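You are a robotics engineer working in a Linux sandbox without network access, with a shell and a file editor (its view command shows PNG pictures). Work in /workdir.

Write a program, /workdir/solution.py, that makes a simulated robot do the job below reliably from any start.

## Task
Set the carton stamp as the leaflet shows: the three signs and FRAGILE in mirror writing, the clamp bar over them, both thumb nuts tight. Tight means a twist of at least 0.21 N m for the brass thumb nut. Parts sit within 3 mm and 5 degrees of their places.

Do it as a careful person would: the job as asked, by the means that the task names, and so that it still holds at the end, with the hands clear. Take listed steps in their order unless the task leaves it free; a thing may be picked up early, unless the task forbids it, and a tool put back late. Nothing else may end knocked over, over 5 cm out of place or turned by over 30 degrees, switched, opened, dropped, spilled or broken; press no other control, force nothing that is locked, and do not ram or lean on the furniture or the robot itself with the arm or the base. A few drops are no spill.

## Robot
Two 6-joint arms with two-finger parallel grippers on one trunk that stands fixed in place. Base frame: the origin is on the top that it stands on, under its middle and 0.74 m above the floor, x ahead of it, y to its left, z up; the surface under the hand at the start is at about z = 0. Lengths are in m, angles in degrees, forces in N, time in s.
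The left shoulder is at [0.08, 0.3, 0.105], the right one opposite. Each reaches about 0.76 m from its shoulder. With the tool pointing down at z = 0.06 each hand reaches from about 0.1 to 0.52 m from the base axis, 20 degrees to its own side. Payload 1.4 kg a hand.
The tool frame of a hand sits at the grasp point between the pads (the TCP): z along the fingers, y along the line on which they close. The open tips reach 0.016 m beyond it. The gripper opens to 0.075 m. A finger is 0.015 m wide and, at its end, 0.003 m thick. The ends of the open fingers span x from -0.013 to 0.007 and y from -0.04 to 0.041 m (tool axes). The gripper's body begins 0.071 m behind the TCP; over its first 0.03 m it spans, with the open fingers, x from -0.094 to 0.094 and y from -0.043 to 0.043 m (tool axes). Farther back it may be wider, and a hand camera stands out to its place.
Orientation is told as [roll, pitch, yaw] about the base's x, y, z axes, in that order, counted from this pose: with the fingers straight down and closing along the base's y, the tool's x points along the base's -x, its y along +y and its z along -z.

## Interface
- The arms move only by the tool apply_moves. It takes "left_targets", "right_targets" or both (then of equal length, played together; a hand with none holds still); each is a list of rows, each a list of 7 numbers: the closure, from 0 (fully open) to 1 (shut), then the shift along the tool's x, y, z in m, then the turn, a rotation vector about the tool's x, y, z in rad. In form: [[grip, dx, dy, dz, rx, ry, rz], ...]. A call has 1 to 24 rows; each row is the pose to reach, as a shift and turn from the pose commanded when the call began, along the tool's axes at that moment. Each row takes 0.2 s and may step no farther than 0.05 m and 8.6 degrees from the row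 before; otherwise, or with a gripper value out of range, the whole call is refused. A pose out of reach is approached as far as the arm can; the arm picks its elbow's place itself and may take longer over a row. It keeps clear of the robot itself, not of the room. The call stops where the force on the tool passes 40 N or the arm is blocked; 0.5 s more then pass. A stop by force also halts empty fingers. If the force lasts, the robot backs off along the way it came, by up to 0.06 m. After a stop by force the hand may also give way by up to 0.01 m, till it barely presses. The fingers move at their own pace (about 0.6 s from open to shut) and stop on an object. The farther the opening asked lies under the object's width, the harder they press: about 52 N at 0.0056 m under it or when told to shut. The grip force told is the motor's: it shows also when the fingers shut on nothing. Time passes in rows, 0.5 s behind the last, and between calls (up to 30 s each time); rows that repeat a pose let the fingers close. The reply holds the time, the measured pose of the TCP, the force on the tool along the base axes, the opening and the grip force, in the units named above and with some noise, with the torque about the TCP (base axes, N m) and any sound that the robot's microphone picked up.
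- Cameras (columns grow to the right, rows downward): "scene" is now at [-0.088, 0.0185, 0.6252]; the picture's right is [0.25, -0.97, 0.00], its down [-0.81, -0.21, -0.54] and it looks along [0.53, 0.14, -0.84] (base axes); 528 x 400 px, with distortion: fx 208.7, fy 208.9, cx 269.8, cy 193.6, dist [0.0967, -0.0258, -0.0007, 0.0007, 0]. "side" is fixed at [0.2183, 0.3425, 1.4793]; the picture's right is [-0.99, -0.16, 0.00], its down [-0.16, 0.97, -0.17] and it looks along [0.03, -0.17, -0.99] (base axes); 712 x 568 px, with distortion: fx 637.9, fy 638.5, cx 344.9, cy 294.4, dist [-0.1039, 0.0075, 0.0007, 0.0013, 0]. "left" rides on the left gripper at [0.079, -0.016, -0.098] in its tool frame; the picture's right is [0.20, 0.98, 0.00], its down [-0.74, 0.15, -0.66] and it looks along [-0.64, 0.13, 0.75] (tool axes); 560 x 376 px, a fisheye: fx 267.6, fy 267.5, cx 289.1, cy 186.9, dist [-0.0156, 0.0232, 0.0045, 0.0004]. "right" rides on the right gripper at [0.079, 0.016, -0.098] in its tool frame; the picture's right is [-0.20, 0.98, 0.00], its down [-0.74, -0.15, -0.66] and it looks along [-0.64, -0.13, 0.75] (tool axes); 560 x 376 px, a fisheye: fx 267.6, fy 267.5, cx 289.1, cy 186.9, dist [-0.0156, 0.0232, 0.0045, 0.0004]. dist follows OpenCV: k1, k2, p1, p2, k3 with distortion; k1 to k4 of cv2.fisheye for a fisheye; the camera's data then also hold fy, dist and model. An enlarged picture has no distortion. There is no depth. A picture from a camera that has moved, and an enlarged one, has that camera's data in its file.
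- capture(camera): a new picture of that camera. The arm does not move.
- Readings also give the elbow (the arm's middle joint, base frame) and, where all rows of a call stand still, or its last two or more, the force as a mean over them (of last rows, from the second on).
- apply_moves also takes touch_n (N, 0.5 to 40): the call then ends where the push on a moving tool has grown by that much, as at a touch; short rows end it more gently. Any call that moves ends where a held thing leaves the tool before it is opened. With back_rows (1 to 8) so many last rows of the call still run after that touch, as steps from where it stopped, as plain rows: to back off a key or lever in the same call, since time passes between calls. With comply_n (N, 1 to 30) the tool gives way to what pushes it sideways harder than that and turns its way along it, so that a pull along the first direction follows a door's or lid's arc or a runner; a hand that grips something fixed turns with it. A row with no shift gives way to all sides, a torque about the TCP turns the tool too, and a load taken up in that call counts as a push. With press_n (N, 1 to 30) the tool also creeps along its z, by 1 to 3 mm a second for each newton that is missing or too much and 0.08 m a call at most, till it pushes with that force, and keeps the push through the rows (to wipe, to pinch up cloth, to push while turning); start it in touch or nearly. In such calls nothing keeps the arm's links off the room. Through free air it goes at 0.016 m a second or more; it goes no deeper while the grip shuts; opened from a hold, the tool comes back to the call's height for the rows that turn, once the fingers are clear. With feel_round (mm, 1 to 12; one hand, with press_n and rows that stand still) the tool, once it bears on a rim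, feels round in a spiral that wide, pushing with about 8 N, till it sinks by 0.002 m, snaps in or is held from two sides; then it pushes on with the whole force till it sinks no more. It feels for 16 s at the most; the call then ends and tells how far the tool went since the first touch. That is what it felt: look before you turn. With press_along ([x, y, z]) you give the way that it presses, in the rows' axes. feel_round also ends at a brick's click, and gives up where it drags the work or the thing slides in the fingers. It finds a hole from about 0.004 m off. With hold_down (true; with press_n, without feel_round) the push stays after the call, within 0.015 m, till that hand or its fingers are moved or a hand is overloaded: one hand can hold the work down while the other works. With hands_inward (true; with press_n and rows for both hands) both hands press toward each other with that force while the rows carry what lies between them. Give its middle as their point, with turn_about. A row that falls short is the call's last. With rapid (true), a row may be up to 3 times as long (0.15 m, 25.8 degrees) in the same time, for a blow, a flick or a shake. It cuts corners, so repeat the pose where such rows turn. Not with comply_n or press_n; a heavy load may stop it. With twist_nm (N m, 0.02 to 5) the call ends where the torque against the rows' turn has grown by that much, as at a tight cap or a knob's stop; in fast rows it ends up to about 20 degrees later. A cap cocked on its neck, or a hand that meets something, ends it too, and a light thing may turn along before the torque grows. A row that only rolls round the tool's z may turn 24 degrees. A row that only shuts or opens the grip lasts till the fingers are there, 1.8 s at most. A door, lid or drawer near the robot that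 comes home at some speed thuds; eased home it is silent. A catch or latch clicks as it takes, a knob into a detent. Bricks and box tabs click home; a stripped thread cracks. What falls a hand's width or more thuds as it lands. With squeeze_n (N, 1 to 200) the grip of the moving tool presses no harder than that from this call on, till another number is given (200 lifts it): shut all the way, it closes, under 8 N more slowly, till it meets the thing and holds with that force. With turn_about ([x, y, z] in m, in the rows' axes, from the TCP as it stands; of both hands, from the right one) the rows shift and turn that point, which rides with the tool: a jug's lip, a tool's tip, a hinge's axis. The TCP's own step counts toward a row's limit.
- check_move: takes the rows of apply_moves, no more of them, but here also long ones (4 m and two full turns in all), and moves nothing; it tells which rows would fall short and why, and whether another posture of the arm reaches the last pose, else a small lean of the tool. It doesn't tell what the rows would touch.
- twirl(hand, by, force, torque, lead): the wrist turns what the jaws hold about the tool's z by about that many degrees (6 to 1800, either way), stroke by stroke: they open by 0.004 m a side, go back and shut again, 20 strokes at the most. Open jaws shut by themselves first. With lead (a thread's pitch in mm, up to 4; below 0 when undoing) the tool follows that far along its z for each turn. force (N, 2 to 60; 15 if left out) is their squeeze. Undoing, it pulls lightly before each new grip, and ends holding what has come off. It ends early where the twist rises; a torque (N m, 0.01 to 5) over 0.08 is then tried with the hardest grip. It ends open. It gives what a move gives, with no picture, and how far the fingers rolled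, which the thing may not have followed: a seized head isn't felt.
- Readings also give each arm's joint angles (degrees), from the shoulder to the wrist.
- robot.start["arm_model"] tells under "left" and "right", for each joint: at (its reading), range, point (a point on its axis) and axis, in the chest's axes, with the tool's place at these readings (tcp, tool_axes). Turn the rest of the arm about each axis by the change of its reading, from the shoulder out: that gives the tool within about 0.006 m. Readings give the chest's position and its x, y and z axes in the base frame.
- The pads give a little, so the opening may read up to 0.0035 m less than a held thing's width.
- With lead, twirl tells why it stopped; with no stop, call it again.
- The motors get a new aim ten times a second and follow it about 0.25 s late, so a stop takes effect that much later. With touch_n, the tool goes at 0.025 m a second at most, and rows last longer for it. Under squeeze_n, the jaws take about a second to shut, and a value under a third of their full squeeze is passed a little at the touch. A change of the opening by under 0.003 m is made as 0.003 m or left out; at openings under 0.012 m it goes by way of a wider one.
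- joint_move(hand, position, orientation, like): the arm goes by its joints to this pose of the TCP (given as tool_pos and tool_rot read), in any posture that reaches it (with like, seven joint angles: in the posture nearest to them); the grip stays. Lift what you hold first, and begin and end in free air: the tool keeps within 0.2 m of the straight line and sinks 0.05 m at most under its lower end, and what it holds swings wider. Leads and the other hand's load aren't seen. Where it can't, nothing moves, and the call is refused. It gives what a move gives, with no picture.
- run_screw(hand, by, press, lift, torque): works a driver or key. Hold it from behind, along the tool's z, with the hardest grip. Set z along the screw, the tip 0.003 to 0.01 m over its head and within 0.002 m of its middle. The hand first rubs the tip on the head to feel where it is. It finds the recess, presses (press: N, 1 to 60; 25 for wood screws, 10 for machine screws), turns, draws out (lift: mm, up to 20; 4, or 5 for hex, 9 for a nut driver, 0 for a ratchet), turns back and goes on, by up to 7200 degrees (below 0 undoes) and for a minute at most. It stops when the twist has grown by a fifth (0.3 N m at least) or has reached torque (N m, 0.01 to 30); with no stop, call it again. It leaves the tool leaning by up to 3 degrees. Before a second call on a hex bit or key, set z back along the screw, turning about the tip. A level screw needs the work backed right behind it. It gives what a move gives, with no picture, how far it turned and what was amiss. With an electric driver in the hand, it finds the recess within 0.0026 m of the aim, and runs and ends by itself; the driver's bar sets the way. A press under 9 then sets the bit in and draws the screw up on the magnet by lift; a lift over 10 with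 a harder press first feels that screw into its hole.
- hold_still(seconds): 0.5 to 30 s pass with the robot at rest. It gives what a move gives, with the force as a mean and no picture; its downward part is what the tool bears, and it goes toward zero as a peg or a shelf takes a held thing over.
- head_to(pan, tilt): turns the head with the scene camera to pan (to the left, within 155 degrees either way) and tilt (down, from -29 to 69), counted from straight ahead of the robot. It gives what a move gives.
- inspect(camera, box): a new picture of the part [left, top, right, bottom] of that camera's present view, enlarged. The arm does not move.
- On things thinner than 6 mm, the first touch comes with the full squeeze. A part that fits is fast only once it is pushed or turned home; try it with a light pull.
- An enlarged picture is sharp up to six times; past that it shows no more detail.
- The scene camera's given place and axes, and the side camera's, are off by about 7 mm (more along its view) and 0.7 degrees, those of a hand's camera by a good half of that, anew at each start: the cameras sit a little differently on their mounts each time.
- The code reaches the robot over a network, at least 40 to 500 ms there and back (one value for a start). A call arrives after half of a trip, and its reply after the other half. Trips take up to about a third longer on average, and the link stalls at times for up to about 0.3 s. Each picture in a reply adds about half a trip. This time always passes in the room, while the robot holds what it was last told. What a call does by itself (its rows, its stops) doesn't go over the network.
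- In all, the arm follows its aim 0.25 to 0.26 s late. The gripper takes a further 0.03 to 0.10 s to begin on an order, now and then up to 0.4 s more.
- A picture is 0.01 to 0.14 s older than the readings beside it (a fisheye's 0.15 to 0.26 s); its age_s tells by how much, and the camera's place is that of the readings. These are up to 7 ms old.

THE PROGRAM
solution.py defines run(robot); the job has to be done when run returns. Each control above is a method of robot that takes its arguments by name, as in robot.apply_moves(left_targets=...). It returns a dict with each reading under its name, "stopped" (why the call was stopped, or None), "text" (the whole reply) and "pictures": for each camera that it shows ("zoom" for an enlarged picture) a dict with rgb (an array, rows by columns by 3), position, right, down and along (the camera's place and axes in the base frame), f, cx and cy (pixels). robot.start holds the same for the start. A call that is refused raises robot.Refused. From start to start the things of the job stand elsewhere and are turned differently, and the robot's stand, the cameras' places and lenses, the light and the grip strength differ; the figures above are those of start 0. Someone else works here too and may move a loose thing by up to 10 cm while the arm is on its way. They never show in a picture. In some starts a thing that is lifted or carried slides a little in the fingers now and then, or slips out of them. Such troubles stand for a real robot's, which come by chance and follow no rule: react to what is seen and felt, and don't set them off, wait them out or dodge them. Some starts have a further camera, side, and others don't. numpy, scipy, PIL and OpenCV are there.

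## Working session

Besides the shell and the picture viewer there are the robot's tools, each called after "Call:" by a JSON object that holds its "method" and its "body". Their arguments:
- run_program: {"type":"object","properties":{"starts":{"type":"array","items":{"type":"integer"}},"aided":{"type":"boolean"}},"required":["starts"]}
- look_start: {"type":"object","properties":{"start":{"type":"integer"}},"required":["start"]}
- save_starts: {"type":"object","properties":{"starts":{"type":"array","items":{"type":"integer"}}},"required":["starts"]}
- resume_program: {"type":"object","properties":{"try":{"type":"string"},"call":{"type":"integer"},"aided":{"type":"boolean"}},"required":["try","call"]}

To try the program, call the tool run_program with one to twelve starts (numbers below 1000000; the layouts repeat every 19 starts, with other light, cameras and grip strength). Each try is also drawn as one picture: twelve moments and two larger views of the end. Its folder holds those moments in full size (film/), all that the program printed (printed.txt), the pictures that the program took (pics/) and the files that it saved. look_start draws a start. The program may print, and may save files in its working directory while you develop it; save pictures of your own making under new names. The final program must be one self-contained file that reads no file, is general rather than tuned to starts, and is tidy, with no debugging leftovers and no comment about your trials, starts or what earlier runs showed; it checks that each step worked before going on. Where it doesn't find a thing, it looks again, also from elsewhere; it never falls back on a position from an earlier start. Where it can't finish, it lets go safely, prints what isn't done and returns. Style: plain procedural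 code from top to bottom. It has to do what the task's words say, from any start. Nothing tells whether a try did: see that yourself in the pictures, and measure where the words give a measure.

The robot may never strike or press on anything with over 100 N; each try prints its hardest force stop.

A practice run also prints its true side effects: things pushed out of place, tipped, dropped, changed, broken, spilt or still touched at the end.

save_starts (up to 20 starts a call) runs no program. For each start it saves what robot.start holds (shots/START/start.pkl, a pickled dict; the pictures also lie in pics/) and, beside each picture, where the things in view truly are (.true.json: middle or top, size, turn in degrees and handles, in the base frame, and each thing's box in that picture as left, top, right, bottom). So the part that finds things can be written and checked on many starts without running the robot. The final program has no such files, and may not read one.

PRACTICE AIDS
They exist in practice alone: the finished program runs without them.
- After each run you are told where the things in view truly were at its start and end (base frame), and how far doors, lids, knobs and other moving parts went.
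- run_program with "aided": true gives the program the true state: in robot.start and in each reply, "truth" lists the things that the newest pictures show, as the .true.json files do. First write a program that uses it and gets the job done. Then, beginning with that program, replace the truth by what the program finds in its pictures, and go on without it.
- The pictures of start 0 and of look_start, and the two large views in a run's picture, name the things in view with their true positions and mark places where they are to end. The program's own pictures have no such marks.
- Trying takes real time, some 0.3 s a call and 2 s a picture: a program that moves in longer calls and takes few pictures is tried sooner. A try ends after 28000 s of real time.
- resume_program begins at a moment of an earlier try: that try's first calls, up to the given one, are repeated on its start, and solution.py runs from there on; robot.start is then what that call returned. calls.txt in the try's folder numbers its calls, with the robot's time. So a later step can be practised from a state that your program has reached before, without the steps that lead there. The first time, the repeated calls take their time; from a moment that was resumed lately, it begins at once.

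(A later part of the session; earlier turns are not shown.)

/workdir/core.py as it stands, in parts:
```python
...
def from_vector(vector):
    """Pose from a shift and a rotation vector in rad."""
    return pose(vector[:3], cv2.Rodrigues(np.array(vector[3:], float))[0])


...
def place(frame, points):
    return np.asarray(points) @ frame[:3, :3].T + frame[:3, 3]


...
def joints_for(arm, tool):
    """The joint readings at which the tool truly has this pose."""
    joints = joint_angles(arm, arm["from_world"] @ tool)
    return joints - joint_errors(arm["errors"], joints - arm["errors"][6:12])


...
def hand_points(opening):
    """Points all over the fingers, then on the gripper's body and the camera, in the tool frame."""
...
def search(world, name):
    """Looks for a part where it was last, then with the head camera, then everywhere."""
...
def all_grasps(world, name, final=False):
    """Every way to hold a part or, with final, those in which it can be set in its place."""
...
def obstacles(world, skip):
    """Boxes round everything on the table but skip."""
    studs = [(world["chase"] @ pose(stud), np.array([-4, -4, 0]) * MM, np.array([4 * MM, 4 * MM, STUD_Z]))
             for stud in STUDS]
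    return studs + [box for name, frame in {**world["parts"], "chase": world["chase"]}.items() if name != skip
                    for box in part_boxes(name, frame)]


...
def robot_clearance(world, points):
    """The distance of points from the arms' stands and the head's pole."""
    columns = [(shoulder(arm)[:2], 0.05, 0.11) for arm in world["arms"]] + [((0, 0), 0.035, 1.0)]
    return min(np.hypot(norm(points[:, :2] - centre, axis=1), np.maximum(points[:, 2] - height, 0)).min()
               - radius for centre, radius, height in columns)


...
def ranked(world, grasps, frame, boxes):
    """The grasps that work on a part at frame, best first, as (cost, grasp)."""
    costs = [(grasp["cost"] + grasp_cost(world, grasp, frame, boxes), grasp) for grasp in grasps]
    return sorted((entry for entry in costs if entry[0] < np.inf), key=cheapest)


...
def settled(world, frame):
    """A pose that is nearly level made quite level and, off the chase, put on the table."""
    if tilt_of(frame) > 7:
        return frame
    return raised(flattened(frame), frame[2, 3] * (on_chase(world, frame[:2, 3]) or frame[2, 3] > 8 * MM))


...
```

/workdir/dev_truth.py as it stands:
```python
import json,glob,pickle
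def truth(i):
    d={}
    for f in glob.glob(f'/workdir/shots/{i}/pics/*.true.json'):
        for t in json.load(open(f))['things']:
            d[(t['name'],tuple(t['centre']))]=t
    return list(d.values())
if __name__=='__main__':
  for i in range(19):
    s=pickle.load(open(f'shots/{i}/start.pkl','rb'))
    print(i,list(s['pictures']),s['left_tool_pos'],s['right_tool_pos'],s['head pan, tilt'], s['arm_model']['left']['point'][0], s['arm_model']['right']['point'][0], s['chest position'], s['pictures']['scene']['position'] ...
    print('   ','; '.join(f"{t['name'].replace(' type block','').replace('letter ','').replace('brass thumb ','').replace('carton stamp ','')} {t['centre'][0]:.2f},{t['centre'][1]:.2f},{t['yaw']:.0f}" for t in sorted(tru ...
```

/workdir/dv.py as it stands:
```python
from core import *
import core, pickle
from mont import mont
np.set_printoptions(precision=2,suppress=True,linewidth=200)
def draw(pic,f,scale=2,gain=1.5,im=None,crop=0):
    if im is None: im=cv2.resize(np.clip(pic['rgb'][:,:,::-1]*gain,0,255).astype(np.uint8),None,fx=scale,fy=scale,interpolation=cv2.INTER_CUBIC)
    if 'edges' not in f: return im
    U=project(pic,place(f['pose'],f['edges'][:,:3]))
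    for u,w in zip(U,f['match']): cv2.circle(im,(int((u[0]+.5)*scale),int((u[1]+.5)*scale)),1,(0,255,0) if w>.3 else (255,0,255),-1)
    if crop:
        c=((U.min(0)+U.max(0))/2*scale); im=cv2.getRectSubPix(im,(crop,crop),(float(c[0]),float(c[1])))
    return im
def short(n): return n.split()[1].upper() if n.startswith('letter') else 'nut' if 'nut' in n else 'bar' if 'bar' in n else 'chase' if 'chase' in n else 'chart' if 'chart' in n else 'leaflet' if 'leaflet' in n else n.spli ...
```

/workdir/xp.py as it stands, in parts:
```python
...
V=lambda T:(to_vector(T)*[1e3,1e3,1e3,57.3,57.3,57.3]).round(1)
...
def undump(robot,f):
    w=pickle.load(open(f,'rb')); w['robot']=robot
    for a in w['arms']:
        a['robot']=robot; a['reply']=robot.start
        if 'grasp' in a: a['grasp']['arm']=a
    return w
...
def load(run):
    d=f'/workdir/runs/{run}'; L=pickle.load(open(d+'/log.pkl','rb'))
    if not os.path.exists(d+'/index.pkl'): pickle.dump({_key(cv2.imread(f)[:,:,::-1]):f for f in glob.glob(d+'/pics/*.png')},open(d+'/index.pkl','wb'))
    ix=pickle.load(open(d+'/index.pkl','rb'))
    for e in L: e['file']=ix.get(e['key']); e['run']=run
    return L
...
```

Call:
{"method": "run_program", "body": {"starts": [20,21,22,23,24,25,26,27,28,29], "aided": true}}

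```text
start 20: the program ran to its end; ended at 1258 s after 617 calls; force stops 0; side effects: none; picture: runs/033_start20/film.png
truly, at the start (base frame, m): letter f type block middle [0.471, 0.623, 0.014], turned 81.0 degrees; letter r type block middle [0.197, 0.236, 0.014], turned 105.0 degrees; letter a type block middle [0.256, 0.49, 0.014], turned -152.0 degrees; letter g type block middle [0.12, 0.635, 0.014], turned -117.0 degrees; letter i type block middle [0.353, 0.551, 0.014], turned -20.0 degrees; letter l type block middle [0.11, 0.525, 0.014], turned 135.0 degrees; letter e type block middle [0.428, 0.533, 0.014], turned -117.0 degrees; arrows type block middle [0.343, -0.114, 0.014], turned 42.0 degrees; umbrella type block middle [0.449, 0.039, 0.014], turned -6.0 degrees; glass type block middle [0.341, -0.027, 0.014], turned 138.0 degrees; clamp bar middle [0.459, 0.262, 0.009], turned -93.0 degrees; brass thumb nut middle [0.309, 0.037, 0.006], turned -167.0 degrees; brass thumb nut middle [0.192, 0.119, 0.006], turned 91.0 degrees; letter p type block middle [0.275, 0.544, 0.014], turned 0.0 degrees; letter k type block middle [0.407, 0.61, 0.014], turned -90.0 degrees; type setting chart middle [0.623, 0.024, 0.107], turned -78.0 degrees
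truly, at the end (base frame, m): letter f type block middle [0.294, 0.173, 0.019], turned -90.0 degrees; letter r type block middle [0.294, 0.199, 0.019], turned -91.0 degrees; letter a type block middle [0.294, 0.224, 0.019], turned -90.0 degrees; letter g type block middle [0.294, 0.25, 0.019], turned -90.0 degrees; letter i type block middle [0.294, 0.275, 0.019], turned 90.0 degrees; letter l type block middle [0.294, 0.3, 0.019], turned -90.0 degrees; letter e type block middle [0.294, 0.326, 0.019], turned -91.0 degrees; arrows type block middle [0.353, 0.192, 0.019], turned -90.0 degrees; umbrella type block middle [0.353, 0.25, 0.019], turned -90.0 degrees; glass type block middle [0.353, 0.308, 0.019], turned -90.0 degrees; clamp bar middle [0.321, 0.251, 0.022], turned -90.0 degrees; brass thumb nut middle [0.32, 0.122, 0.025], turned -151.0 degrees; brass thumb nut middle [0.32, 0.378, 0.025], turned 172.0 degrees; letter p type block middle [0.275, 0.544, 0.014], turned 0.0 degrees; letter k type block middle [0.407, 0.61, 0.014], turned -90.0 degrees; iron type chase middle [0.327, 0.25, 0.015], turned -90.0 degrees
[617] The stamp is set.

start 21: the program ran to its end; ended at 1360 s after 658 calls; force stops 0; side effects: none; picture: runs/033_start21/film.png
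truly, at the start (base frame, m): letter f type block middle [0.231, 0.063, 0.014], turned -172.0 degrees; letter r type block middle [0.526, -0.166, 0.014], turned -178.0 degrees; letter a type block middle [0.081, 0.007, 0.014], turned -176.0 degrees; letter g type block middle [0.138, 0.154, 0.014], turned 59.0 degrees; letter i type block middle [0.308, 0.195, 0.014], turned 80.0 degrees; letter l type block middle [0.14, -0.157, 0.014], turned -122.0 degrees; letter e type block middle [0.451, 0.0, 0.014], turned 3.0 degrees; arrows type block middle [0.291, -0.563, 0.014], turned 176.0 degrees; umbrella type block middle [0.198, -0.289, 0.014], turned 10.0 degrees; glass type block middle [0.204, -0.406, 0.014], turned -88.0 degrees; clamp bar middle [0.419, -0.234, 0.009], turned -91.0 degrees; brass thumb nut middle [0.344, -0.432, 0.006], turned 50.0 degrees; brass thumb nut middle [0.517, -0.049, 0.006], turned 180.0 degrees; letter k type block middle [0.407, 0.21, 0.014], turned -90.0 degrees; iron type chase middle [0.327, -0.15, 0.015], turned -90.0 degrees; letter p type block middle [0.275, 0.144, 0.014], turned 0.0 degrees
truly, at the end (base frame, m): letter f type block middle [0.294, -0.226, 0.019], turned -90.0 degrees; letter r type block middle [0.294, -0.201, 0.019], turned -91.0 degrees; letter a type block middle [0.294, -0.175, 0.019], turned -90.0 degrees; letter g type block middle [0.294, -0.15, 0.019], turned -90.0 degrees; letter i type block middle [0.294, -0.125, 0.019], turned 90.0 degrees; letter l type block middle [0.294, -0.099, 0.019], turned -90.0 degrees; letter e type block middle [0.294, -0.074, 0.019], turned -90.0 degrees; arrows type block middle [0.353, -0.208, 0.019], turned -90.0 degrees; umbrella type block middle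 [0.353, -0.15, 0.019], turned -90.0 degrees; glass type block middle [0.352, -0.092, 0.019], turned -90.0 degrees; clamp bar middle [0.32, -0.149, 0.022], turned -90.0 degrees; brass thumb nut middle [0.32, -0.022, 0.025], turned 170.0 degrees; brass thumb nut middle [0.32, -0.278, 0.025], turned -113.0 degrees; letter p type block middle [0.275, 0.144, 0.014], turned 0.0 degrees; iron type chase middle [0.327, -0.15, 0.015], turned -90.0 degrees
[304] NOT SET L
[658] The stamp is set.

start 22: the program ran to its end; ended at 1402 s after 623 calls; force stops 0; side effects: none; picture: runs/033_start22/film.png
truly, at the start (base frame, m): letter f type block middle [0.204, 0.122, 0.014], turned 94.0 degrees; letter r type block middle [0.426, 0.108, 0.014], turned 26.0 degrees; letter a type block middle [0.286, 0.168, 0.014], turned 22.0 degrees; letter g type block middle [0.362, 0.42, 0.014], turned 70.0 degrees; letter i type block middle [0.372, 0.181, 0.014], turned -144.0 degrees; letter l type block middle [0.178, 0.18, 0.014], turned -155.0 degrees; letter e type block middle [0.521, 0.167, 0.014], turned -12.0 degrees; arrows type block middle [0.153, -0.199, 0.014], turned 55.0 degrees; umbrella type block middle [0.296, -0.289, 0.014], turned -64.0 degrees; glass type block middle [0.489, -0.387, 0.014], turned -20.0 degrees; clamp bar middle [0.48, -0.133, 0.009], turned 70.0 degrees; brass thumb nut middle [0.296, -0.354, 0.006], turned -82.0 degrees; brass thumb nut middle [0.238, -0.394, 0.006], turned 48.0 degrees; letter k type block middle [0.407, 0.31, 0.014], turned -90.0 degrees; letter p type block middle [0.275, 0.244, 0.014], turned 0.0 degrees; type setting chart middle [0.665, -0.273, 0.107], turned -95.0 degrees
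truly, at the end (base frame, m): letter f type block middle [0.294, -0.126, 0.019], turned -90.0 degrees; letter r type block middle [0.294, -0.101, 0.019], turned -90.0 degrees; letter a type block middle [0.294, -0.075, 0.019], turned -91.0 degrees; letter g type block middle [0.294, -0.05, 0.019], turned -90.0 degrees; letter i type block middle [0.294, -0.025, 0.019], turned 90.0 degrees; letter l type block middle [0.294, 0.001, 0.019], turned -90.0 degrees; letter e type block middle [0.294, 0.026, 0.019], turned -90.0 degrees; arrows type block middle [0.352, -0.108, 0.019], turned -90.0 degrees; umbrella type block middle [0.353, -0.05, 0.019], turned -90.0 degrees; glass type block middle [0.353, 0.008, 0.019], turned -90.0 degrees; clamp bar middle [0.319, -0.051, 0.022], turned 90.0 degrees; brass thumb nut middle [0.32, 0.078, 0.025], turned -40.0 degrees; brass thumb nut middle [0.32, -0.178, 0.025], turned 150.0 degrees; letter p type block middle [0.275, 0.244, 0.014], turned 0.0 degrees; letter k type block middle [0.407, 0.31, 0.014], turned -90.0 degrees
[104] SHORT ["right hand out of reach, approached as far as the arm can: row 13 (row 13: the arm would meet the robot's body; short by 0.004 m and 0.0 degrees)"] [[0.1, -0.7, 2.4]]
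[160] NOT SET F
[623] The stamp is set.

start 23: the program ran to its end; ended at 1688 s after 757 calls; force stops 0; side effects: none; picture: runs/033_start23/film.png
truly, at the start (base frame, m): letter f type block middle [0.5, -0.171, 0.014], turned -14.0 degrees; letter r type block middle [0.401, 0.136, 0.014], turned -29.0 degrees; letter a type block middle [0.476, 0.121, 0.014], turned -164.0 degrees; letter g type block middle [0.339, 0.384, 0.014], turned -171.0 degrees; letter i type block middle [0.211, 0.189, 0.014], turned 101.0 degrees; letter l type block middle [0.316, 0.311, 0.014], turned 60.0 degrees; letter e type block middle [0.306, 0.152, 0.014], turned 33.0 degrees; arrows type block middle [0.25, -0.248, 0.014], turned 21.0 degrees; umbrella type block middle [0.44, -0.277, 0.014], turned 113.0 degrees; glass type block middle [0.171, -0.447, 0.014], turned -64.0 degrees; clamp bar middle [0.431, -0.083, 0.009], turned 90.0 degrees; brass thumb nut middle [0.166, -0.136, 0.006], turned 21.0 degrees; brass thumb nut middle [0.32, -0.471, 0.006], turned -108.0 degrees; letter k type block middle [0.407, 0.31, 0.014], turned -90.0 degrees; letter p type block middle [0.275, 0.244, 0.014], turned 0.0 degrees; type setting chart middle [0.641, -0.28, 0.107], turned -80.0 degrees
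truly, at the end (base frame, m): letter f type block middle [0.294, -0.126, 0.019], turned -89.0 degrees; letter r type block middle [0.294, -0.101, 0.019], turned -89.0 degrees; letter a type block middle [0.294, -0.075, 0.019], turned -90.0 degrees; letter g type block middle [0.294, -0.05, 0.019], turned -90.0 degrees; letter i type block middle [0.294, -0.025, 0.019], turned 90.0 degrees; letter l type block middle [0.294, 0.001, 0.019], turned -90.0 degrees; letter e type block middle [0.294, 0.026, 0.019], turned -90.0 degrees; arrows type block middle [0.353, -0.108, 0.019], turned -90.0 degrees; umbrella type block middle [0.352, -0.05, 0.019], turned -90.0 degrees; glass type block middle [0.353, 0.008, 0.019], turned -90.0 degrees; clamp bar middle [0.319, -0.05, 0.022], turned 90.0 degrees; brass thumb nut middle [0.32, -0.178, 0.025], turned 119.0 degrees; brass thumb nut middle [0.32, 0.078, 0.025], turned 81.0 degrees; letter p type block middle [0.275, 0.244, 0.014], turned 0.0 degrees; letter k type block middle [0.407, 0.31, 0.014], turned -90.0 degrees
[251] NOT SET A
[316] NOT SET I
[757] The stamp is set.

start 24: the program ran to its end; ended at 1529 s after 781 calls; force stops 0; side effects: none; picture: runs/033_start24/film.png
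truly, at the start (base frame, m): letter f type block middle [0.431, 0.04, 0.014], turned -15.0 degrees; letter r type block middle [0.486, 0.036, 0.014], turned 59.0 degrees; letter a type block middle [0.449, -0.022, 0.014], turned 132.0 degrees; letter g type block middle [0.167, -0.209, 0.014], turned -43.0 degrees; letter i type block middle [0.058, -0.11, 0.014], turned 137.0 degrees; letter l type block middle [0.367, 0.177, 0.014], turned 28.0 degrees; letter e type block middle [0.091, 0.151, 0.014], turned 178.0 degrees; arrows type block middle [0.435, -0.44, 0.014], turned 1.0 degrees; umbrella type block middle [0.186, -0.547, 0.014], turned 111.0 degrees; glass type block middle [0.318, -0.675, 0.014], turned 179.0 degrees; clamp bar middle [0.463, -0.246, 0.009], turned 96.0 degrees; brass thumb nut middle [0.195, -0.365, 0.006], turned -134.0 degrees; brass thumb nut middle [0.436, -0.531, 0.006], turned -80.0 degrees; iron type chase middle [0.327, -0.25, 0.015], turned -90.0 degrees; letter k type block middle [0.407, 0.11, 0.014], turned -90.0 degrees; letter p type block middle [0.275, 0.044, 0.014], turned 0.0 degrees
truly, at the end (base frame, m): letter f type block middle [0.294, -0.326, 0.019], turned -90.0 degrees; letter r type block middle [0.294, -0.301, 0.019], turned -90.0 degrees; letter a type block middle [0.294, -0.275, 0.019], turned -90.0 degrees; letter g type block middle [0.294, -0.25, 0.019], turned -90.0 degrees; letter i type block middle [0.294, -0.224, 0.019], turned 90.0 degrees; letter l type block middle [0.294, -0.199, 0.019], turned -90.0 degrees; letter e type block middle [0.294, -0.174, 0.019], turned -90.0 degrees; arrows type block middle [0.352, -0.308, 0.019], turned -90.0 degrees; umbrella type block middle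 [0.353, -0.25, 0.019], turned -90.0 degrees; glass type block middle [0.353, -0.192, 0.019], turned -90.0 degrees; clamp bar middle [0.319, -0.25, 0.022], turned 90.0 degrees; brass thumb nut middle [0.32, -0.122, 0.025], turned -51.0 degrees; brass thumb nut middle [0.32, -0.378, 0.025], turned -105.0 degrees; iron type chase middle [0.327, -0.25, 0.015], turned -90.0 degrees
[367] SHORT ["right hand out of reach, approached as far as the arm can: row 13 (row 13: the arm would meet the robot's body; short by 0.007 m and 0.0 degrees)"] [[0.3, 1.0, 1.3]]
[402] SHORT ["left hand out of reach, approached as far as the arm can: row 13 (row 13: the arm would meet the robot's body; short by 0.004 m and 0.0 degrees)"] [[0.2, -0.6, 1.6]]
[781] The stamp is set.

start 25: the program ran to its end; ended at 1285 s after 652 calls; force stops 0; side effects: none; picture: runs/033_start25/film.png
truly, at the start (base frame, m): letter f type block middle [0.507, 0.051, 0.014], turned -133.0 degrees; letter r type block middle [0.331, 0.313, 0.014], turned 105.0 degrees; letter a type block middle [0.389, 0.206, 0.014], turned -48.0 degrees; letter g type block middle [0.461, 0.236, 0.014], turned 108.0 degrees; letter i type block middle [0.15, 0.019, 0.014], turned -160.0 degrees; letter l type block middle [0.464, 0.312, 0.014], turned 65.0 degrees; letter e type block middle [0.259, 0.2, 0.014], turned -81.0 degrees; arrows type block middle [0.485, -0.235, 0.014], turned 8.0 degrees; umbrella type block middle [0.183, -0.394, 0.014], turned 69.0 degrees; glass type block middle [0.174, -0.086, 0.014], turned -7.0 degrees; clamp bar middle [0.435, -0.014, 0.009], turned 95.0 degrees; brass thumb nut middle [0.499, -0.096, 0.006], turned -27.0 degrees; brass thumb nut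 middle [0.331, -0.431, 0.006], turned 53.0 degrees; letter k type block middle [0.407, 0.31, 0.014], turned -90.0 degrees; letter p type block middle [0.275, 0.244, 0.014], turned 0.0 degrees; type setting chart middle [0.664, -0.292, 0.107], turned -82.0 degrees
truly, at the end (base frame, m): letter f type block middle [0.294, -0.126, 0.019], turned -90.0 degrees; letter r type block middle [0.294, -0.1, 0.019], turned -90.0 degrees; letter a type block middle [0.294, -0.075, 0.019], turned -90.0 degrees; letter g type block middle [0.294, -0.05, 0.019], turned -90.0 degrees; letter i type block middle [0.294, -0.024, 0.019], turned -91.0 degrees; letter l type block middle [0.294, 0.001, 0.019], turned -91.0 degrees; letter e type block middle [0.294, 0.026, 0.019], turned -91.0 degrees; arrows type block middle [0.352, -0.108, 0.019], turned -90.0 degrees; umbrella type block middle [0.353, -0.05, 0.019], turned -90.0 degrees; glass type block middle [0.353, 0.008, 0.019], turned -90.0 degrees; clamp bar middle [0.319, -0.049, 0.022], turned 90.0 degrees; brass thumb nut middle [0.32, 0.078, 0.025], turned 174.0 degrees; brass thumb nut middle [0.32, -0.178, 0.025], turned 148.0 degrees; letter p type block middle [0.275, 0.244, 0.014], turned 0.0 degrees; letter k type block middle [0.407, 0.31, 0.014], turned -90.0 degrees
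[265] NOT SET L
[502] STOP apply_moves stopped in row 1 (left hand): the held thing left the tool; the commanded pose is now the measured one
[502] LOST or tipped second nut 0.0 1
[515] STOP apply_moves stopped in row 5 (left hand): the held thing left the tool; the commanded pose is now the measured one
[516] LOST after lift 0.0 None
[652] The stamp is set.

start 26: the program ran to its end; ended at 805 s after 1847 calls; force stops 0; side effects: none; picture: runs/033_start26/film.png
truly, at the start (base frame, m): letter f type block middle [0.056, 0.14, 0.014], turned -2.0 degrees; letter r type block middle [0.131, 0.231, 0.014], turned 81.0 degrees; letter a type block middle [0.245, 0.045, 0.014], turned -23.0 degrees; letter g type block middle [0.438, 0.093, 0.014], turned 19.0 degrees; letter i type block middle [0.497, 0.129, 0.014], turned 61.0 degrees; letter l type block middle [0.321, 0.177, 0.014], turned -172.0 degrees; letter e type block middle [0.384, 0.051, 0.014], turned 138.0 degrees; arrows type block middle [0.182, -0.228, 0.014], turned 17.0 degrees; umbrella type block middle [0.235, -0.379, 0.014], turned -145.0 degrees; glass type block middle [0.455, -0.361, 0.014], turned -136.0 degrees; clamp bar middle [0.473, -0.138, 0.009], turned 78.0 degrees; brass thumb nut middle [0.441, -0.515, 0.006], turned 99.0 degrees; brass thumb nut middle [0.366, -0.378, 0.006], turned -179.0 degrees; letter k type block middle [0.407, 0.21, 0.014], turned -90.0 degrees; iron type chase middle [0.327, -0.15, 0.015], turned -90.0 degrees; letter p type block middle [0.275, 0.144, 0.014], turned 0.0 degrees
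truly, at the end (base frame, m): letter f type block middle [0.056, 0.14, 0.014], turned -2.0 degrees; letter r type block middle [0.131, 0.231, 0.014], turned 81.0 degrees; letter a type block middle [0.245, 0.045, 0.014], turned -23.0 degrees; letter g type block middle [0.438, 0.093, 0.014], turned 19.0 degrees; letter i type block middle [0.497, 0.129, 0.014], turned 61.0 degrees; letter l type block middle [0.321, 0.177, 0.014], turned -172.0 degrees; letter e type block middle [0.384, 0.051, 0.014], turned 138.0 degrees; arrows type block middle [0.353, -0.208, 0.019], turned -90.0 degrees; umbrella type block middle [0.353, -0.15, 0.019], turned -90.0 degrees; glass type block middle [0.353, -0.092, 0.019], turned -90.0 degrees; clamp bar middle [0.473, -0.138, 0.009], turned 78.0 degrees; brass thumb nut middle [0.441, -0.515, 0.006], turned 99.0 degrees; brass thumb nut middle [0.366, -0.378, 0.006], turned -179.0 degrees; letter p type block middle [0.275, 0.144, 0.014], turned 0.0 degrees; iron type chase middle [0.327, -0.15, 0.015], turned -90.0 degrees; letter k type block middle [0.407, 0.21, 0.014], turned -90.0 degrees
meet the robot's body; short by 0.012 m and 0.0 degrees)"] [[0.2, 0.3, 2.1]]
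[594] SHORT ["right hand out of reach, approached as far as the arm can: row 11 (row 11: the arm would meet the robot's body; short by 0.005 m and 0.0 degrees)"] [[0.8, -0.1, 1.5]]
[694] SHORT ["right hand out of reach, approached as far as the arm can: row 11 (row 11: the arm would meet the robot's body; short by 0.012 m and 0.0 degrees)"] [[0.0, -0.7, 0.3]]
[798] SHORT ["right hand out of reach, approached as far as the arm can: row 11 (row 11: the arm would meet the robot's body; short by 0.013 m and 0.0 degrees)"] [[0.4, -0.9, 0.8]]
[902] SHORT ["right hand out of reach, approached as far as the arm can: row 11 (row 11: the arm would meet the robot's body; short by 0.012 m and 0.0 degrees)"] [[0.4, 0.1, -0.2]]
[1006] SHORT ["right hand out of reach, approached as far as the arm can: row 11 (row 11: the arm would meet the robot's body; short by 0.014 m and 0.0 degrees)"] [[0.9, 2.8, 1.2]]
[1111] SHORT ["right hand out of reach, approached as far as the arm can: row 11 (row 11: the arm would meet the robot's body; short by 0.014 m and 0.0 degrees)"] [[0.9, 1.0, 1.2]]
[1215] SHORT ["right hand out of reach, approached as far as the arm can: row 11 (row 11: the arm would meet the robot's body; short by 0.013 m and 0.0 degrees)"] [[0.2, 0.6, 0.6]]
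[1320] SHORT ["right hand out of reach, approached as far as the arm can: row 11 (row 11: the arm would meet the robot's body; short by 0.014 m and 0.0 degrees)"] [[0.5, -1.1, 0.9]]
[1424] SHORT ["right hand out of reach, approached as far as the arm can: row 11 (row 11: the arm would meet the robot's body; short by 0.014 m and 0.0 degrees)"] [[0.2, -0.2, 1.5]]
[1528] SHORT ["right hand out of reach, approached as far as the arm can: row 11 (row 11: the arm would meet the robot's body; short by 0.011 m and 0.0 degrees)"] [[0.1, -0.1, 1.3]]
[1632] SHORT ["right hand out of reach, approached as far as the arm can: row 11 (row 11: the arm would meet the robot's body; short by 0.014 m and 0.0 degrees)"] [[0.6, -0.2, 0.8]]
[1737] SHORT ["right hand out of reach, approached as far as the arm can: row 11 (row 11: the arm would meet the robot's body; short by 0.011 m and 0.0 degrees)"] [[1.6, 0.2, 0.4]]
[1842] SHORT ["right hand out of reach, approached as far as the arm can: row 11 (row 11: the arm would meet the robot's body; short by 0.014 m and 0.0 degrees)"] [[1.0, -0.7, 2.2]]
[1847] Not done: F, R, A, G, I, L, E, bar, first nut, second nut

start 27: the program ran to its end; ended at 1246 s after 671 calls; force stops 0; side effects: none; picture: runs/033_start27/film.png
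truly, at the start (base frame, m): letter f type block middle [0.441, 0.399, 0.014], turned -31.0 degrees; letter r type block middle [0.342, 0.19, 0.014], turned -54.0 degrees; letter a type block middle [0.497, 0.226, 0.014], turned -74.0 degrees; letter g type block middle [0.251, 0.318, 0.014], turned 33.0 degrees; letter i type block middle [0.423, 0.225, 0.014], turned -14.0 degrees; letter l type block middle [0.366, 0.242, 0.014], turned -4.0 degrees; letter e type block middle [0.23, 0.108, 0.014], turned 26.0 degrees; arrows type block middle [0.217, -0.22, 0.014], turned 68.0 degrees; umbrella type block middle [0.147, -0.369, 0.014], turned -84.0 degrees; glass type block middle [0.363, -0.319, 0.014], turned -96.0 degrees; clamp bar middle [0.475, 0.033, 0.009], turned 79.0 degrees; brass thumb nut middle [0.475, -0.145, 0.006], turned -150.0 degrees; brass thumb nut middle [0.323, -0.479, 0.006], turned 45.0 degrees; letter k type block middle [0.407, 0.31, 0.014], turned -90.0 degrees; letter p type block middle [0.275, 0.244, 0.014], turned 0.0 degrees; type setting chart middle [0.646, -0.263, 0.107], turned -88.0 degrees
truly, at the end (base frame, m): letter f type block middle [0.294, -0.127, 0.019], turned -90.0 degrees; letter r type block middle [0.294, -0.1, 0.019], turned -90.0 degrees; letter a type block middle [0.294, -0.076, 0.019], turned -90.0 degrees; letter g type block middle [0.294, -0.05, 0.019], turned -90.0 degrees; letter i type block middle [0.294, -0.025, 0.019], turned -90.0 degrees; letter l type block middle [0.294, 0.001, 0.019], turned -90.0 degrees; letter e type block middle [0.294, 0.026, 0.019], turned -90.0 degrees; arrows type block middle [0.353, -0.108, 0.019], turned -90.0 degrees; umbrella type block middle [0.353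, -0.05, 0.019], turned -90.0 degrees; glass type block middle [0.353, 0.008, 0.019], turned -90.0 degrees; clamp bar middle [0.319, -0.049, 0.022], turned 90.0 degrees; brass thumb nut middle [0.32, 0.078, 0.025], turned 113.0 degrees; brass thumb nut middle [0.32, -0.178, 0.025], turned 149.0 degrees; letter p type block middle [0.275, 0.244, 0.014], turned 0.0 degrees; letter k type block middle [0.407, 0.31, 0.014], turned -90.0 degrees
[671] The stamp is set.

start 28: the program ran to its end; ended at 1539 s after 711 calls; force stops 0; side effects: none; picture: runs/033_start28/film.png
truly, at the start (base frame, m): letter f type block middle [0.385, 0.241, 0.014], turned 152.0 degrees; letter r type block middle [0.173, 0.459, 0.014], turned 153.0 degrees; letter a type block middle [0.139, 0.233, 0.014], turned -92.0 degrees; letter g type block middle [0.314, 0.27, 0.014], turned -158.0 degrees; letter i type block middle [0.495, 0.43, 0.014], turned -159.0 degrees; letter l type block middle [0.435, 0.301, 0.014], turned -61.0 degrees; letter e type block middle [0.215, 0.38, 0.014], turned -38.0 degrees; arrows type block middle [0.207, -0.268, 0.014], turned -63.0 degrees; umbrella type block middle [0.197, -0.119, 0.014], turned 125.0 degrees; glass type block middle [0.316, -0.247, 0.014], turned -15.0 degrees; clamp bar middle [0.489, 0.0, 0.009], turned 81.0 degrees; brass thumb nut middle [0.362, -0.144, 0.006], turned 17.0 degrees; brass thumb nut middle [0.22, -0.028, 0.006], turned -114.0 degrees; letter k type block middle [0.407, 0.41, 0.014], turned -90.0 degrees; letter p type block middle [0.275, 0.344, 0.014], turned 0.0 degrees; type setting chart middle [0.624, -0.193, 0.107], turned -90.0 degrees
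truly, at the end (base frame, m): letter f type block middle [0.294, -0.026, 0.019], turned -90.0 degrees; letter r type block middle [0.294, -0.001, 0.019], turned -89.0 degrees; letter a type block middle [0.294, 0.025, 0.019], turned -91.0 degrees; letter g type block middle [0.294, 0.05, 0.019], turned -90.0 degrees; letter i type block middle [0.294, 0.076, 0.019], turned 90.0 degrees; letter l type block middle [0.294, 0.101, 0.019], turned -91.0 degrees; letter e type block middle [0.294, 0.126, 0.019], turned -90.0 degrees; arrows type block middle [0.353, -0.008, 0.019], turned -90.0 degrees; umbrella type block middle [0.352, 0.05, 0.019], turned -90.0 degrees; glass type block middle [0.353, 0.108, 0.019], turned -90.0 degrees; clamp bar middle [0.32, 0.049, 0.022], turned 90.0 degrees; brass thumb nut middle [0.32, -0.078, 0.025], turned 44.0 degrees; brass thumb nut middle [0.32, 0.178, 0.025], turned -79.0 degrees; letter p type block middle [0.275, 0.344, 0.014], turned 0.0 degrees; letter k type block middle [0.407, 0.41, 0.014], turned -90.0 degrees
[570] STOP apply_moves stopped in row 5 (right hand): the held thing left the tool; the commanded pose is now the measured one
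[571] LOST after lift 0.0 None
[711] The stamp is set.

start 29: the program ran to its end; ended at 1401 s after 718 calls; force stops 0; side effects: none; picture: runs/033_start29/film.png
truly, at the start (base frame, m): letter f type block middle [0.221, 0.38, 0.014], turned 156.0 degrees; letter r type block middle [0.427, 0.342, 0.014], turned 44.0 degrees; letter a type block middle [0.509, 0.24, 0.014], turned 65.0 degrees; letter g type block middle [0.211, -0.017, 0.014], turned -111.0 degrees; letter i type block middle [0.512, 0.024, 0.014], turned -87.0 degrees; letter l type block middle [0.211, 0.073, 0.014], turned 41.0 degrees; letter e type block middle [0.306, 0.46, 0.014], turned 109.0 degrees; arrows type block middle [0.474, -0.249, 0.014], turned 102.0 degrees; umbrella type block middle [0.381, -0.164, 0.014], turned -6.0 degrees; glass type block middle [0.268, -0.286, 0.014], turned -87.0 degrees; clamp bar middle [0.438, 0.078, 0.009], turned -96.0 degrees; brass thumb nut middle [0.479, -0.34, 0.006], turned 44.0 degrees; brass thumb nut middle [0.35, -0.397, 0.006], turned 46.0 degrees; letter k type block middle [0.407, 0.41, 0.014], turned -90.0 degrees; letter p type block middle [0.275, 0.344, 0.014], turned 0.0 degrees; carton stamp leaflet middle [0.65, 0.266, 0.133], turned -88.0 degrees
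truly, at the end (base frame, m): letter f type block middle [0.294, -0.026, 0.019], turned -90.0 degrees; letter r type block middle [0.294, -0.001, 0.019], turned -90.0 degrees; letter a type block middle [0.294, 0.024, 0.019], turned -90.0 degrees; letter g type block middle [0.294, 0.05, 0.019], turned -91.0 degrees; letter i type block middle [0.294, 0.075, 0.019], turned 89.0 degrees; letter l type block middle [0.294, 0.101, 0.019], turned -90.0 degrees; letter e type block middle [0.294, 0.126, 0.019], turned -90.0 degrees; arrows type block middle [0.352, -0.008, 0.019], turned -90.0 degrees; umbrella type block middle [0.353, 0.05, 0.019], turned -90.0 degrees; glass type block middle [0.353, 0.108, 0.019], turned -90.0 degrees; clamp bar middle [0.32, 0.05, 0.022], turned -90.0 degrees; brass thumb nut middle [0.32, 0.178, 0.025], turned 99.0 degrees; brass thumb nut middle [0.32, -0.078, 0.025], turned 135.0 degrees; letter p type block middle [0.275, 0.344, 0.014], turned 0.0 degrees; letter k type block middle [0.407, 0.41, 0.014], turned -90.0 degrees
[718] The stamp is set.
```

```bash
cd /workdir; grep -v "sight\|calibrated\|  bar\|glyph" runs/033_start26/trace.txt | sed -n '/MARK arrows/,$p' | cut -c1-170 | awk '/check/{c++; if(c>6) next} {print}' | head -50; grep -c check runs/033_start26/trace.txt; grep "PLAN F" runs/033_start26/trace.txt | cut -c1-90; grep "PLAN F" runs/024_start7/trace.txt
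```

```text
[114 194] MARK arrows 114
[115 194] check right hand would fall short: row 20, 21, 22 (row 20: the arm would meet the robot's body; short by 0.015 m and 0.0 degrees; another posture of the arm rea
[116 194] check right hand would fall short: row 20, 21, 22 (row 20: the arm would meet the robot's body; short by 0.015 m and 0.0 degrees; another posture of the arm rea
[117 194] check right hand would fall short: row 20, 21, 22 (row 20: the arm would meet the robot's body; short by 0.016 m and 0.0 degrees; another posture of the arm rea
[118 194] check right hand would fall short: row 20, 21, 22 (row 20: the arm would meet the robot's body; short by 0.024 m and 0.0 degrees; another posture of the arm rea
[119 194] check right hand would fall short: row 20, 21, 22 (row 20: the arm would meet the robot's body; short by 0.024 m and 0.0 degrees; another posture of the arm rea
[120 194] check right hand would fall short: row 20, 21, 22 (row 20: the arm would meet the robot's body; short by 0.024 m and 0.0 degrees; another posture of the arm rea
[133 194] PLAN F 194.5 right 270 12.0 [ 0.28 -0.23  0.01]
[137 204] look F 0.51 [-1.2  1.2  2.8] 0.8
[138 207] SHORT ["right hand out of reach, approached as far as the arm can: row 12 (row 12: the arm would meet the robot's body; short by 0.014 m and 0.0 degrees)"] [[0.
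[138 207] grasp [ 0.  -0.1 37.8]
[138 207] width 0.0319
[280 222] PLAN F 221.8 right 90 12.0 [ 0.28 -0.23  0.01]
[285 247]    fallen F 0.48 122 [ 53. 143.   0.] 1
[285 247] look F 0.48 [-0.7  0.1  0.2] 0.7
[286 252] SHORT ["right hand out of reach, approached as far as the arm can: row 11 (row 11: the arm would meet the robot's body; short by 0.008 m and 0.0 degrees)"] [[-0
[286 252] grasp [-1.   0.6 42. ]
[286 252] width 0.0319
[424 268] PLAN F 268.1 right 270 0.0 [ 0.28 -0.23  0.01]
[428 291] look F 0.55 [-1.7  1.2  3.2] 0.8
[429 295] SHORT ["right hand out of reach, approached as far as the arm can: row 12 (row 12: the arm would meet the robot's body; short by 0.012 m and 0.0 degrees)"] [[0.
[429 295] grasp [-0.9  0.3 34.2]
[429 295] width 0.0319
[588 309] PLAN F 309.4 right 90 12.0 [ 0.28 -0.23  0.01]
[593 336]    fallen F 0.48 123 [ 53. 143.   0.] 1
[593 336] look F 0.49 [ 0.3 -0.1  3.6] 0.4
[594 341] SHORT ["right hand out of reach, approached as far as the arm can: row 11 (row 11: the arm would meet the robot's body; short by 0.005 m and 0.0 degrees)"] [[0.
[594 341] grasp [-1.1  0.1 38.7]
[594 341] width 0.0319
[688 356] PLAN F 356.3 right 270 24.0 [ 0.28 -0.23  0.01]
[693 374]    fallen F 0.44 120 [ 53. 142.   0.] 1
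[693 374] look F 0.44 [-0.7  1.   3.3] 0.9
[694 379] SHORT ["right hand out of reach, approached as far as the arm can: row 11 (row 11: the arm would meet the robot's body; short by 0.012 m and 0.0 degrees)"] [[0.
[694 379] grasp [-0.4  0.2 35.1]
[694 379] width 0.0319
[792 394] PLAN F 393.9 right 270 24.0 [ 0.28 -0.23  0.01]
[797 412]    fallen F 0.46 125 [ 54. 142.   0.] 1
[797 412] look F 0.46 [-0.4  0.9  0.4] 1.1
[798 417] SHORT ["right hand out of reach, approached as far as the arm can: row 11 (row 11: the arm would meet the robot's body; short by 0.013 m and 0.0 degrees)"] [[0.
[798 417] grasp [-0.3 -0.1 34.6]
[798 417] width 0.0319
[896 432] PLAN F 431.5 right 270 24.0 [ 0.28 -0.23  0.01]
[901 450]    fallen F 0.44 121 [ 54. 143.   0.] 1
[901 450] look F 0.45 [-0.2  1.   3.2] 0.9
[902 455] SHORT ["right hand out of reach, approached as far as the arm can: row 11 (row 11: the arm would meet the robot's body; short by 0.012 m and 0.0 degrees)"] [[0.
[902 455] grasp [-0.9  0.6 36. ]
[902 455] width 0.0319
[1000 469] PLAN F 469.3 right 270 24.0 [ 0.28 -0.23  0.01]
[1005 487]    fallen F 0.45 124 [ 54. 143.   0.] 1
[1005 487] look F 0.45 [-0.5  0.6  0.3] 1.1
1535
[133 194] PLAN F 194.5 right 270 12.0 [ 0.28 -0.23  0.01]
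[280 222] PLAN F 221.8 right 90 12.0 [ 0.28 -0.23  0.01]
[424 268] PLAN F 268.1 right 270 0.0 [ 0.28 -0.23  0.01]
[588 309] PLAN F 309.4 right 90 12.0 [ 0.28 -0.23  0.01]
[688 356] PLAN F 356.3 right 270 24.0 [ 0.28 -0.23  0.01]
[792 394] PLAN F 393.9 right 270 24.0 [ 0.28 -0.23  0.01]
[896 432] PLAN F 431.5 right 270 24.0 [ 0.28 -0.23  0.01]
[1000 469] PLAN F 469.3 right 270 24.0 [ 0.28 -0.23  0.01]
[1105 508] PLAN F 507.5 right 270 24.0 [ 0.28 -0.23  0.01]
[1209 545] PLAN F 545.1 right 270 24.0 [ 0.28 -0.23  0.01]
[1314 582] PLAN F 582.5 right 270 24.0 [ 0.28 -0.23  0.01]
[1418 620] PLAN F 620.0 right 270 24.0 [ 0.28 -0.23  0.01]
[1522 658] PLAN F 657.6 right 270 24.0 [ 0.28 -0.23  0.01]
[1626 696] PLAN F 695.9 right 270 24.0 [ 0.28 -0.23  0.01]
[1731 733] PLAN F 733.3 right 270 24.0 [ 0.28 -0.23  0.01]
[1836 771] PLAN F 771.2 right 270 24.0 [ 0.28 -0.23  0.01]
[134 218] PLAN F 217.6 right 270 0.0 [ 0.28 -0.23  0.01]
[144 230] PLAN F 229.9 right 90 10.0 [ 0.28 -0.23  0.01]
[155 245] PLAN F 60.4 left 270 10.0 [ 0.19 -0.08  0.  ]
[173 283] PLAN F 255.9 right 90 0.0 [ 0.28 -0.23  0.01]
```

```bash
cd /workdir && python3 t18.py runs/033*/trace.txt; grep -B4 "NOT SET" runs/033*/trace.txt | grep "is_set\|sunk" | cut -c10-150; cat t2.py | head -40
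```

```text
look block 169 [0.   0.   0.   0.55 0.69 0.75 0.79]
look nut 34 [0.   0.35 0.68 0.76 0.85 0.86 0.87]
held block 227 [0.37 0.48 0.54 0.63 0.73 0.78 0.84]
held bar 19 [0.43 0.45 0.5  0.64 0.71 0.76 0.76]
held nut 83 [0.7  0.72 0.81 0.87 0.92 0.94 0.96]
is_set block 188 [0.34 0.44 0.48 0.65 0.85 0.89 0.9 ]
is_set bar 9 [0.51 0.51 0.53 0.58 0.62 0.64 0.64]
chase 333 [0.52 0.55 0.61 0.74 0.87 0.89 0.94]
nut 274 [0.57 0.63 0.66 0.75 0.8  0.82 0.85]
bar 19 [0.44 0.44 0.45 0.52 0.59 0.69 0.73]
glyph 349 [0.85 0.89 0.91 0.96 0.99 1.   1.  ]
sight 152 [0.63 0.69 0.73 0.86 0.93 0.95 0.96]
head chase 10 [0.83 0.83 0.84 0.88 0.92 0.93 0.93]
grasp 184 [ 0.2   0.4   0.7   1.3   9.36 37.13 42.  ]
wrench angle 18 [16. 16. 16. 18. 20. 20. 20.]
wrench Nm 18 [0.51 0.51 0.52 0.54 0.57 0.59 0.59]
{'sign': '30/32', 'letter': '63/68', 'bar': '9/10', 'nut': '18/26'}
start21/trace.txt-[300 557]   sunk [[-0.0, 0.9, 0.7], [-0.1, 0.9, 0.7]] [0.2, 1.1, 3.7] None
start21/trace.txt-[304 560] is_set L 0.64 [[-0.3, -1.1, 3.9], [-0.3, -1.1, 3.9]]
start22/trace.txt-[156 336]   sunk [[-0.3, 0.0, 0.4], [-0.3, -0.0, 0.5]] [0.9, -0.4, 4.5] None
start22/trace.txt-[160 340] is_set F 0.59 [[0.0, -1.8, 3.2], [-0.3, -1.4, 2.9]]
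start23/trace.txt-[247 522]   sunk [[-0.1, -0.7, 0.7], [-0.1, -0.7, 0.5]] [1.8, 0.4, 4.7] None
start23/trace.txt-[251 525] is_set A 0.65 [[-0.2, -1.9, 3.4], [-0.2, -1.9, 3.4]]
start23/trace.txt-[312 667]   sunk [[1.0, -1.0, 0.2], [0.9, -0.9, 0.0]] [1.4, -1.7, 3.9] None
start23/trace.txt-[316 670] is_set I 0.34 [[0.2, 1.5, 1.9], [0.4, 1.2, 1.6]]
start25/trace.txt-[261 486]   sunk [[-0.4, -0.5, -0.7], [-0.4, -0.6, -0.7]] [1.2, 0.7, 5.2] None
start25/trace.txt-[265 489] is_set L 0.44 [[0.4, 3.0, 3.5], [0.5, 2.9, 3.0]]
from dv import *
from dev_truth import truth
import time,sys,core
class Rb:
    def check_move(s,**k): return dict(text='every row is in reach')
def world_of(i,T=None):
    rb=Rb(); rb.start=pickle.load(open(f'shots/{i}/start.pkl','rb')); parts={}; nuts=list(NUTS)
    for t in truth(i):
        n=short(t['name'])
        if n in('chart','leaflet','chase'): continue
        parts[nuts.pop(0) if n=='nut' else n]=flat_pose(*t['centre'][:2],t['yaw']+90)
    w=new_world(rb); w.update(parts=parts,chase=flat_pose(.327,parts['P'][1,3]-.294),back=.462)
    for a in w["arms"]: a["parked"]=True
    return w
if __name__=='__main__':
  for i in map(int,sys.argv[1:]):
    w=world_of(i); o=[]; t0=time.time()
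    for n in STEPS:
        if n not in w['parts']: continue
        s=n[:3]+':'
        for k in range(3):
            g,to=plan_move(w,n,.01)
            if g is None: s+='FAIL'; break
            s+=f"{g['arm']['name'][0].upper()}{g['yaw']}"+(f"/{g['lean']:.0f}" if g['lean'] else '')
            w['parts'][n]=to
            if to[2,3]>0: break
            s+='>'
        w['done'].append(n); o.append(s)
    print(i,' '.join(o),round(time.time()-t0))
```

```bash
cd /workdir && cat > /tmp/a.py <<'E'
from xp import *
import re,collections
C=pickle.load(open('runs/033_start26/calls.pkl','rb'))
def summ(a,b):
    o=[]
    for c in C:
        if a<c['n']<=b and c['call']=='check_move':
            t=c['reply']['text']; m=re.search(r'row ([\d, ]+)\(row \d+: (.*?); short by ([\d.]+)',t)
            o.append((list(c['args'])[0][0],)+((m[1].replace(' ',''),m[2][-12:],m[3]) if m else('ok',)))
    print(a,b,len(o)); print(collections.Counter((x[0],x[1][:14]) for x in o).most_common(14)); print(o[-2:])
summ(114,133); summ(139,280); summ(594,688)
c=[c for c in C if c['n']==115][0]; print(c['reply']['text'])
w=undump(type('R',(),dict(start={}))(),'runs/033_start26/state_arrows.pkl')
f=core.settled(w,w['parts']['F']); print(V(f)); boxes=core.obstacles(w,'F')
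for cost,g in core.ranked(w,core.all_grasps(w,'F'),f,boxes):
    if g['arm']['name']=='left': print('L',g['yaw'],round(g['lean']),round(cost,1),core.joints_for(g['arm'],f@g['tool']).round(),round(core.robot_clearance(w,place(f@g['tool'],core.hand_points(g['opening']))),3))
for a in w['arms']: print(V(from_vector(a['errors'][:6])),a['errors'][6:12].round(1))
E
PYTHONPATH=/workdir python3 /tmp/a.py 2>&1 | tail -40
```

```text
Traceback (most recent call last):
  File "/tmp/a.py", line 1, in <module>
    from xp import *
  File "/workdir/xp.py", line 1, in <module>
    from dv import *
  File "/workdir/dv.py", line 1, in <module>
    from core import *
  File "/workdir/core.py", line 11, in <module>
    import cv2
ModuleNotFoundError: No module named 'cv2'
```

```bash
cd /workdir && echo $PYTHONPATH; cp /tmp/a.py t21.py && python3 t21.py 2>&1 | tail -40
```

```text
L 270 10 0.5 [ 86. -23. 143.  58. 100.  80.] 0.058
L 270 20 1.0 [ 97. -23. 143.  60. 110.  91.] 0.059
L 90 20 1.2 [  82.  -20.  142.   64.   71. -105.] 0.064
L 270 29 1.5 [107. -20. 143.  63. 119. 102.] 0.062
L 90 12 1.8 [116. -17. 144.  58. 102. -70.] 0.059
L 270 12 1.8 [ 66. -12. 141.  58.  80.  59.] 0.06
L 180 0 2.7 [ 91. -12. 137.  55.  90.  -5.] 0.003
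L 90 24 3.6 [126.  -9. 143.  58. 111. -59.] 0.057
L 270 24 3.6 [ 58.  -2. 138.  61.  71.  49.] 0.064
L 90 11 3.7 [106. -36. 151.  54.  92. -81.] 0.044
L 270 11 3.7 [ 71. -31. 149.  53.  85.  65.] 0.039
L 270 11 3.9 [ 79.  -8. 135.  65.  93.  73.] 0.046
L 90 11 4.0 [103. -10. 136.  66.  89. -84.] 0.057
L 90 15 4.2 [ 92. -36. 150.  57.  79. -92.] 0.051
L 270 15 4.2 [ 83. -36. 150.  54.  97.  75.] 0.039
L 180 12 4.4 [ 92.   1. 129.  62.  91.  -5.] 0.004
L 270 15 4.5 [ 88. -11. 135.  66. 102.  83.] 0.043
L 90 23 4.7 [  79.  -32.  148.   60.   68. -105.] 0.051
L 270 23 4.7 [ 97. -37. 150.  56. 110.  86.] 0.042
L 90 15 4.9 [ 94. -11. 135.  68.  81. -95.] 0.051
L 270 31 5.1 [109. -34. 150.  59. 121.  98.] 0.046
L 270 23 5.4 [ 97. -11. 135.  68. 110.  94.] 0.044
L 90 16 5.5 [120. -30. 151.  54. 106. -68.] 0.039
L 270 16 5.5 [ 60. -22. 147.  54.  74.  55.] 0.042
L 180 11 5.6 [100. -12. 137.  56. 101.   4.] 0.011
L 90 16 5.7 [113.  -6. 136.  65.  99. -72.] 0.048
L 270 16 5.8 [ 70.  -2. 133.  66.  84.  62.] 0.051
L 90 23 5.9 [  85.   -8.  134.   71.   73. -106.] 0.045
L 270 31 6.3 [105.  -8. 135.  71. 117. 105.] 0.046
L 180 11 6.6 [ 82. -10. 135.  58.  79. -15.] 0.001
L 180 16 6.8 [100.   1. 129.  63. 101.   3.] 0.017
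L 180 15 7.1 [101. -23. 144.  51. 102.   5.] 0.001
L 90 26 7.3 [131. -19. 150.  54. 116. -57.] 0.038
L 270 26 7.3 [ 52. -10. 144.  56.  65.  45.] 0.049
L 90 26 7.6 [121.   1. 135.  65. 107. -60.] 0.044
L 270 26 7.9 [ 63.   6. 130.  68.  77.  52.] 0.051
L 180 16 8.5 [ 84.   3. 128.  65.  82. -12.] 0.001
L 180 26 10.5 [100.  13. 121.  71. 100.   3.] 0.007
[-3.6  4.2 -0.6  0.4 -0.4 -0.8] [ 0.6  0.1  0.1 -1.4 -0.5 -0.4]
[ 6.1 -2.6 -2.7 -0.4 -0.4 -1. ] [-0.8  0.5  0.2  2.9 -0.8  1.7]
```

```bash
cd /workdir && python3 t21.py 2>&1 | head -14 | cut -c1-700
```

```text
114 133 19
[(('r', '20,21,22'), 12), (('r', '20,21,22,23'), 7)]
[('r', '20,21,22,23', "robot's body", '0.022'), ('r', '20,21,22', "robot's body", '0.013')]
139 280 137
[(('l', '20,21,22,23,24'), 42), (('r', '20,21,22'), 22), (('r', '21,22'), 19), (('r', '20,21,22,23,24'), 15), (('r', '21'), 10), (('l', '20,21,22'), 7), (('l', '20,21,22,23'), 4), (('r', 'ok'), 4), (('l', '14,15,16,17,18'), 2), (('l', '24'), 2), (('l', '13,14,15,16,17'), 2), (('r', '20,21'), 1), (('l', '20,21,22,24'), 1), (('l', '14,18,19,20,21'), 1)]
[('r', 'ok'), ('l', 'ok')]
594 688 89
[(('l', '20,21,22,23,24'), 20), (('r', '20,21,22'), 18), (('r', '21,22'), 16), (('r', '21'), 11), (('l', '20,21,22,23'), 7), (('l', '20,21,22'), 6), (('l', '24'), 2), (('l', '13,14,15,16,17'), 2), (('l', '14,15,16,17,18'), 1), (('l', '20,21,22,24'), 1), (('l', '14,18,19,20,21'), 1), (('l', '20,21,23,24'), 1), (('l', '17,18,20,21,22'), 1), (('l', '21,22'), 1)]
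[('r', '21', "robot's body", '0.003'), ('r', '14,16,17,18,19,20,21,22,23,24', "robot's body", '0.007')]
right hand would fall short: row 20, 21, 22 (row 20: the arm would meet the robot's body; short by 0.015 m and 0.0 degrees; another posture of the arm reaches the last pose)
[ 56.7 141.5   0.    0.    0.   81.9]
L 90 0 0.0 [104. -22. 144.  58.  90. -82.] 0.062
L 270 0 0.0 [ 76. -19. 143.  57.  90.  69.] 0.058
L 90 10 0.5 [ 93. -23. 143.  61.  80. -94.] 0.064
```

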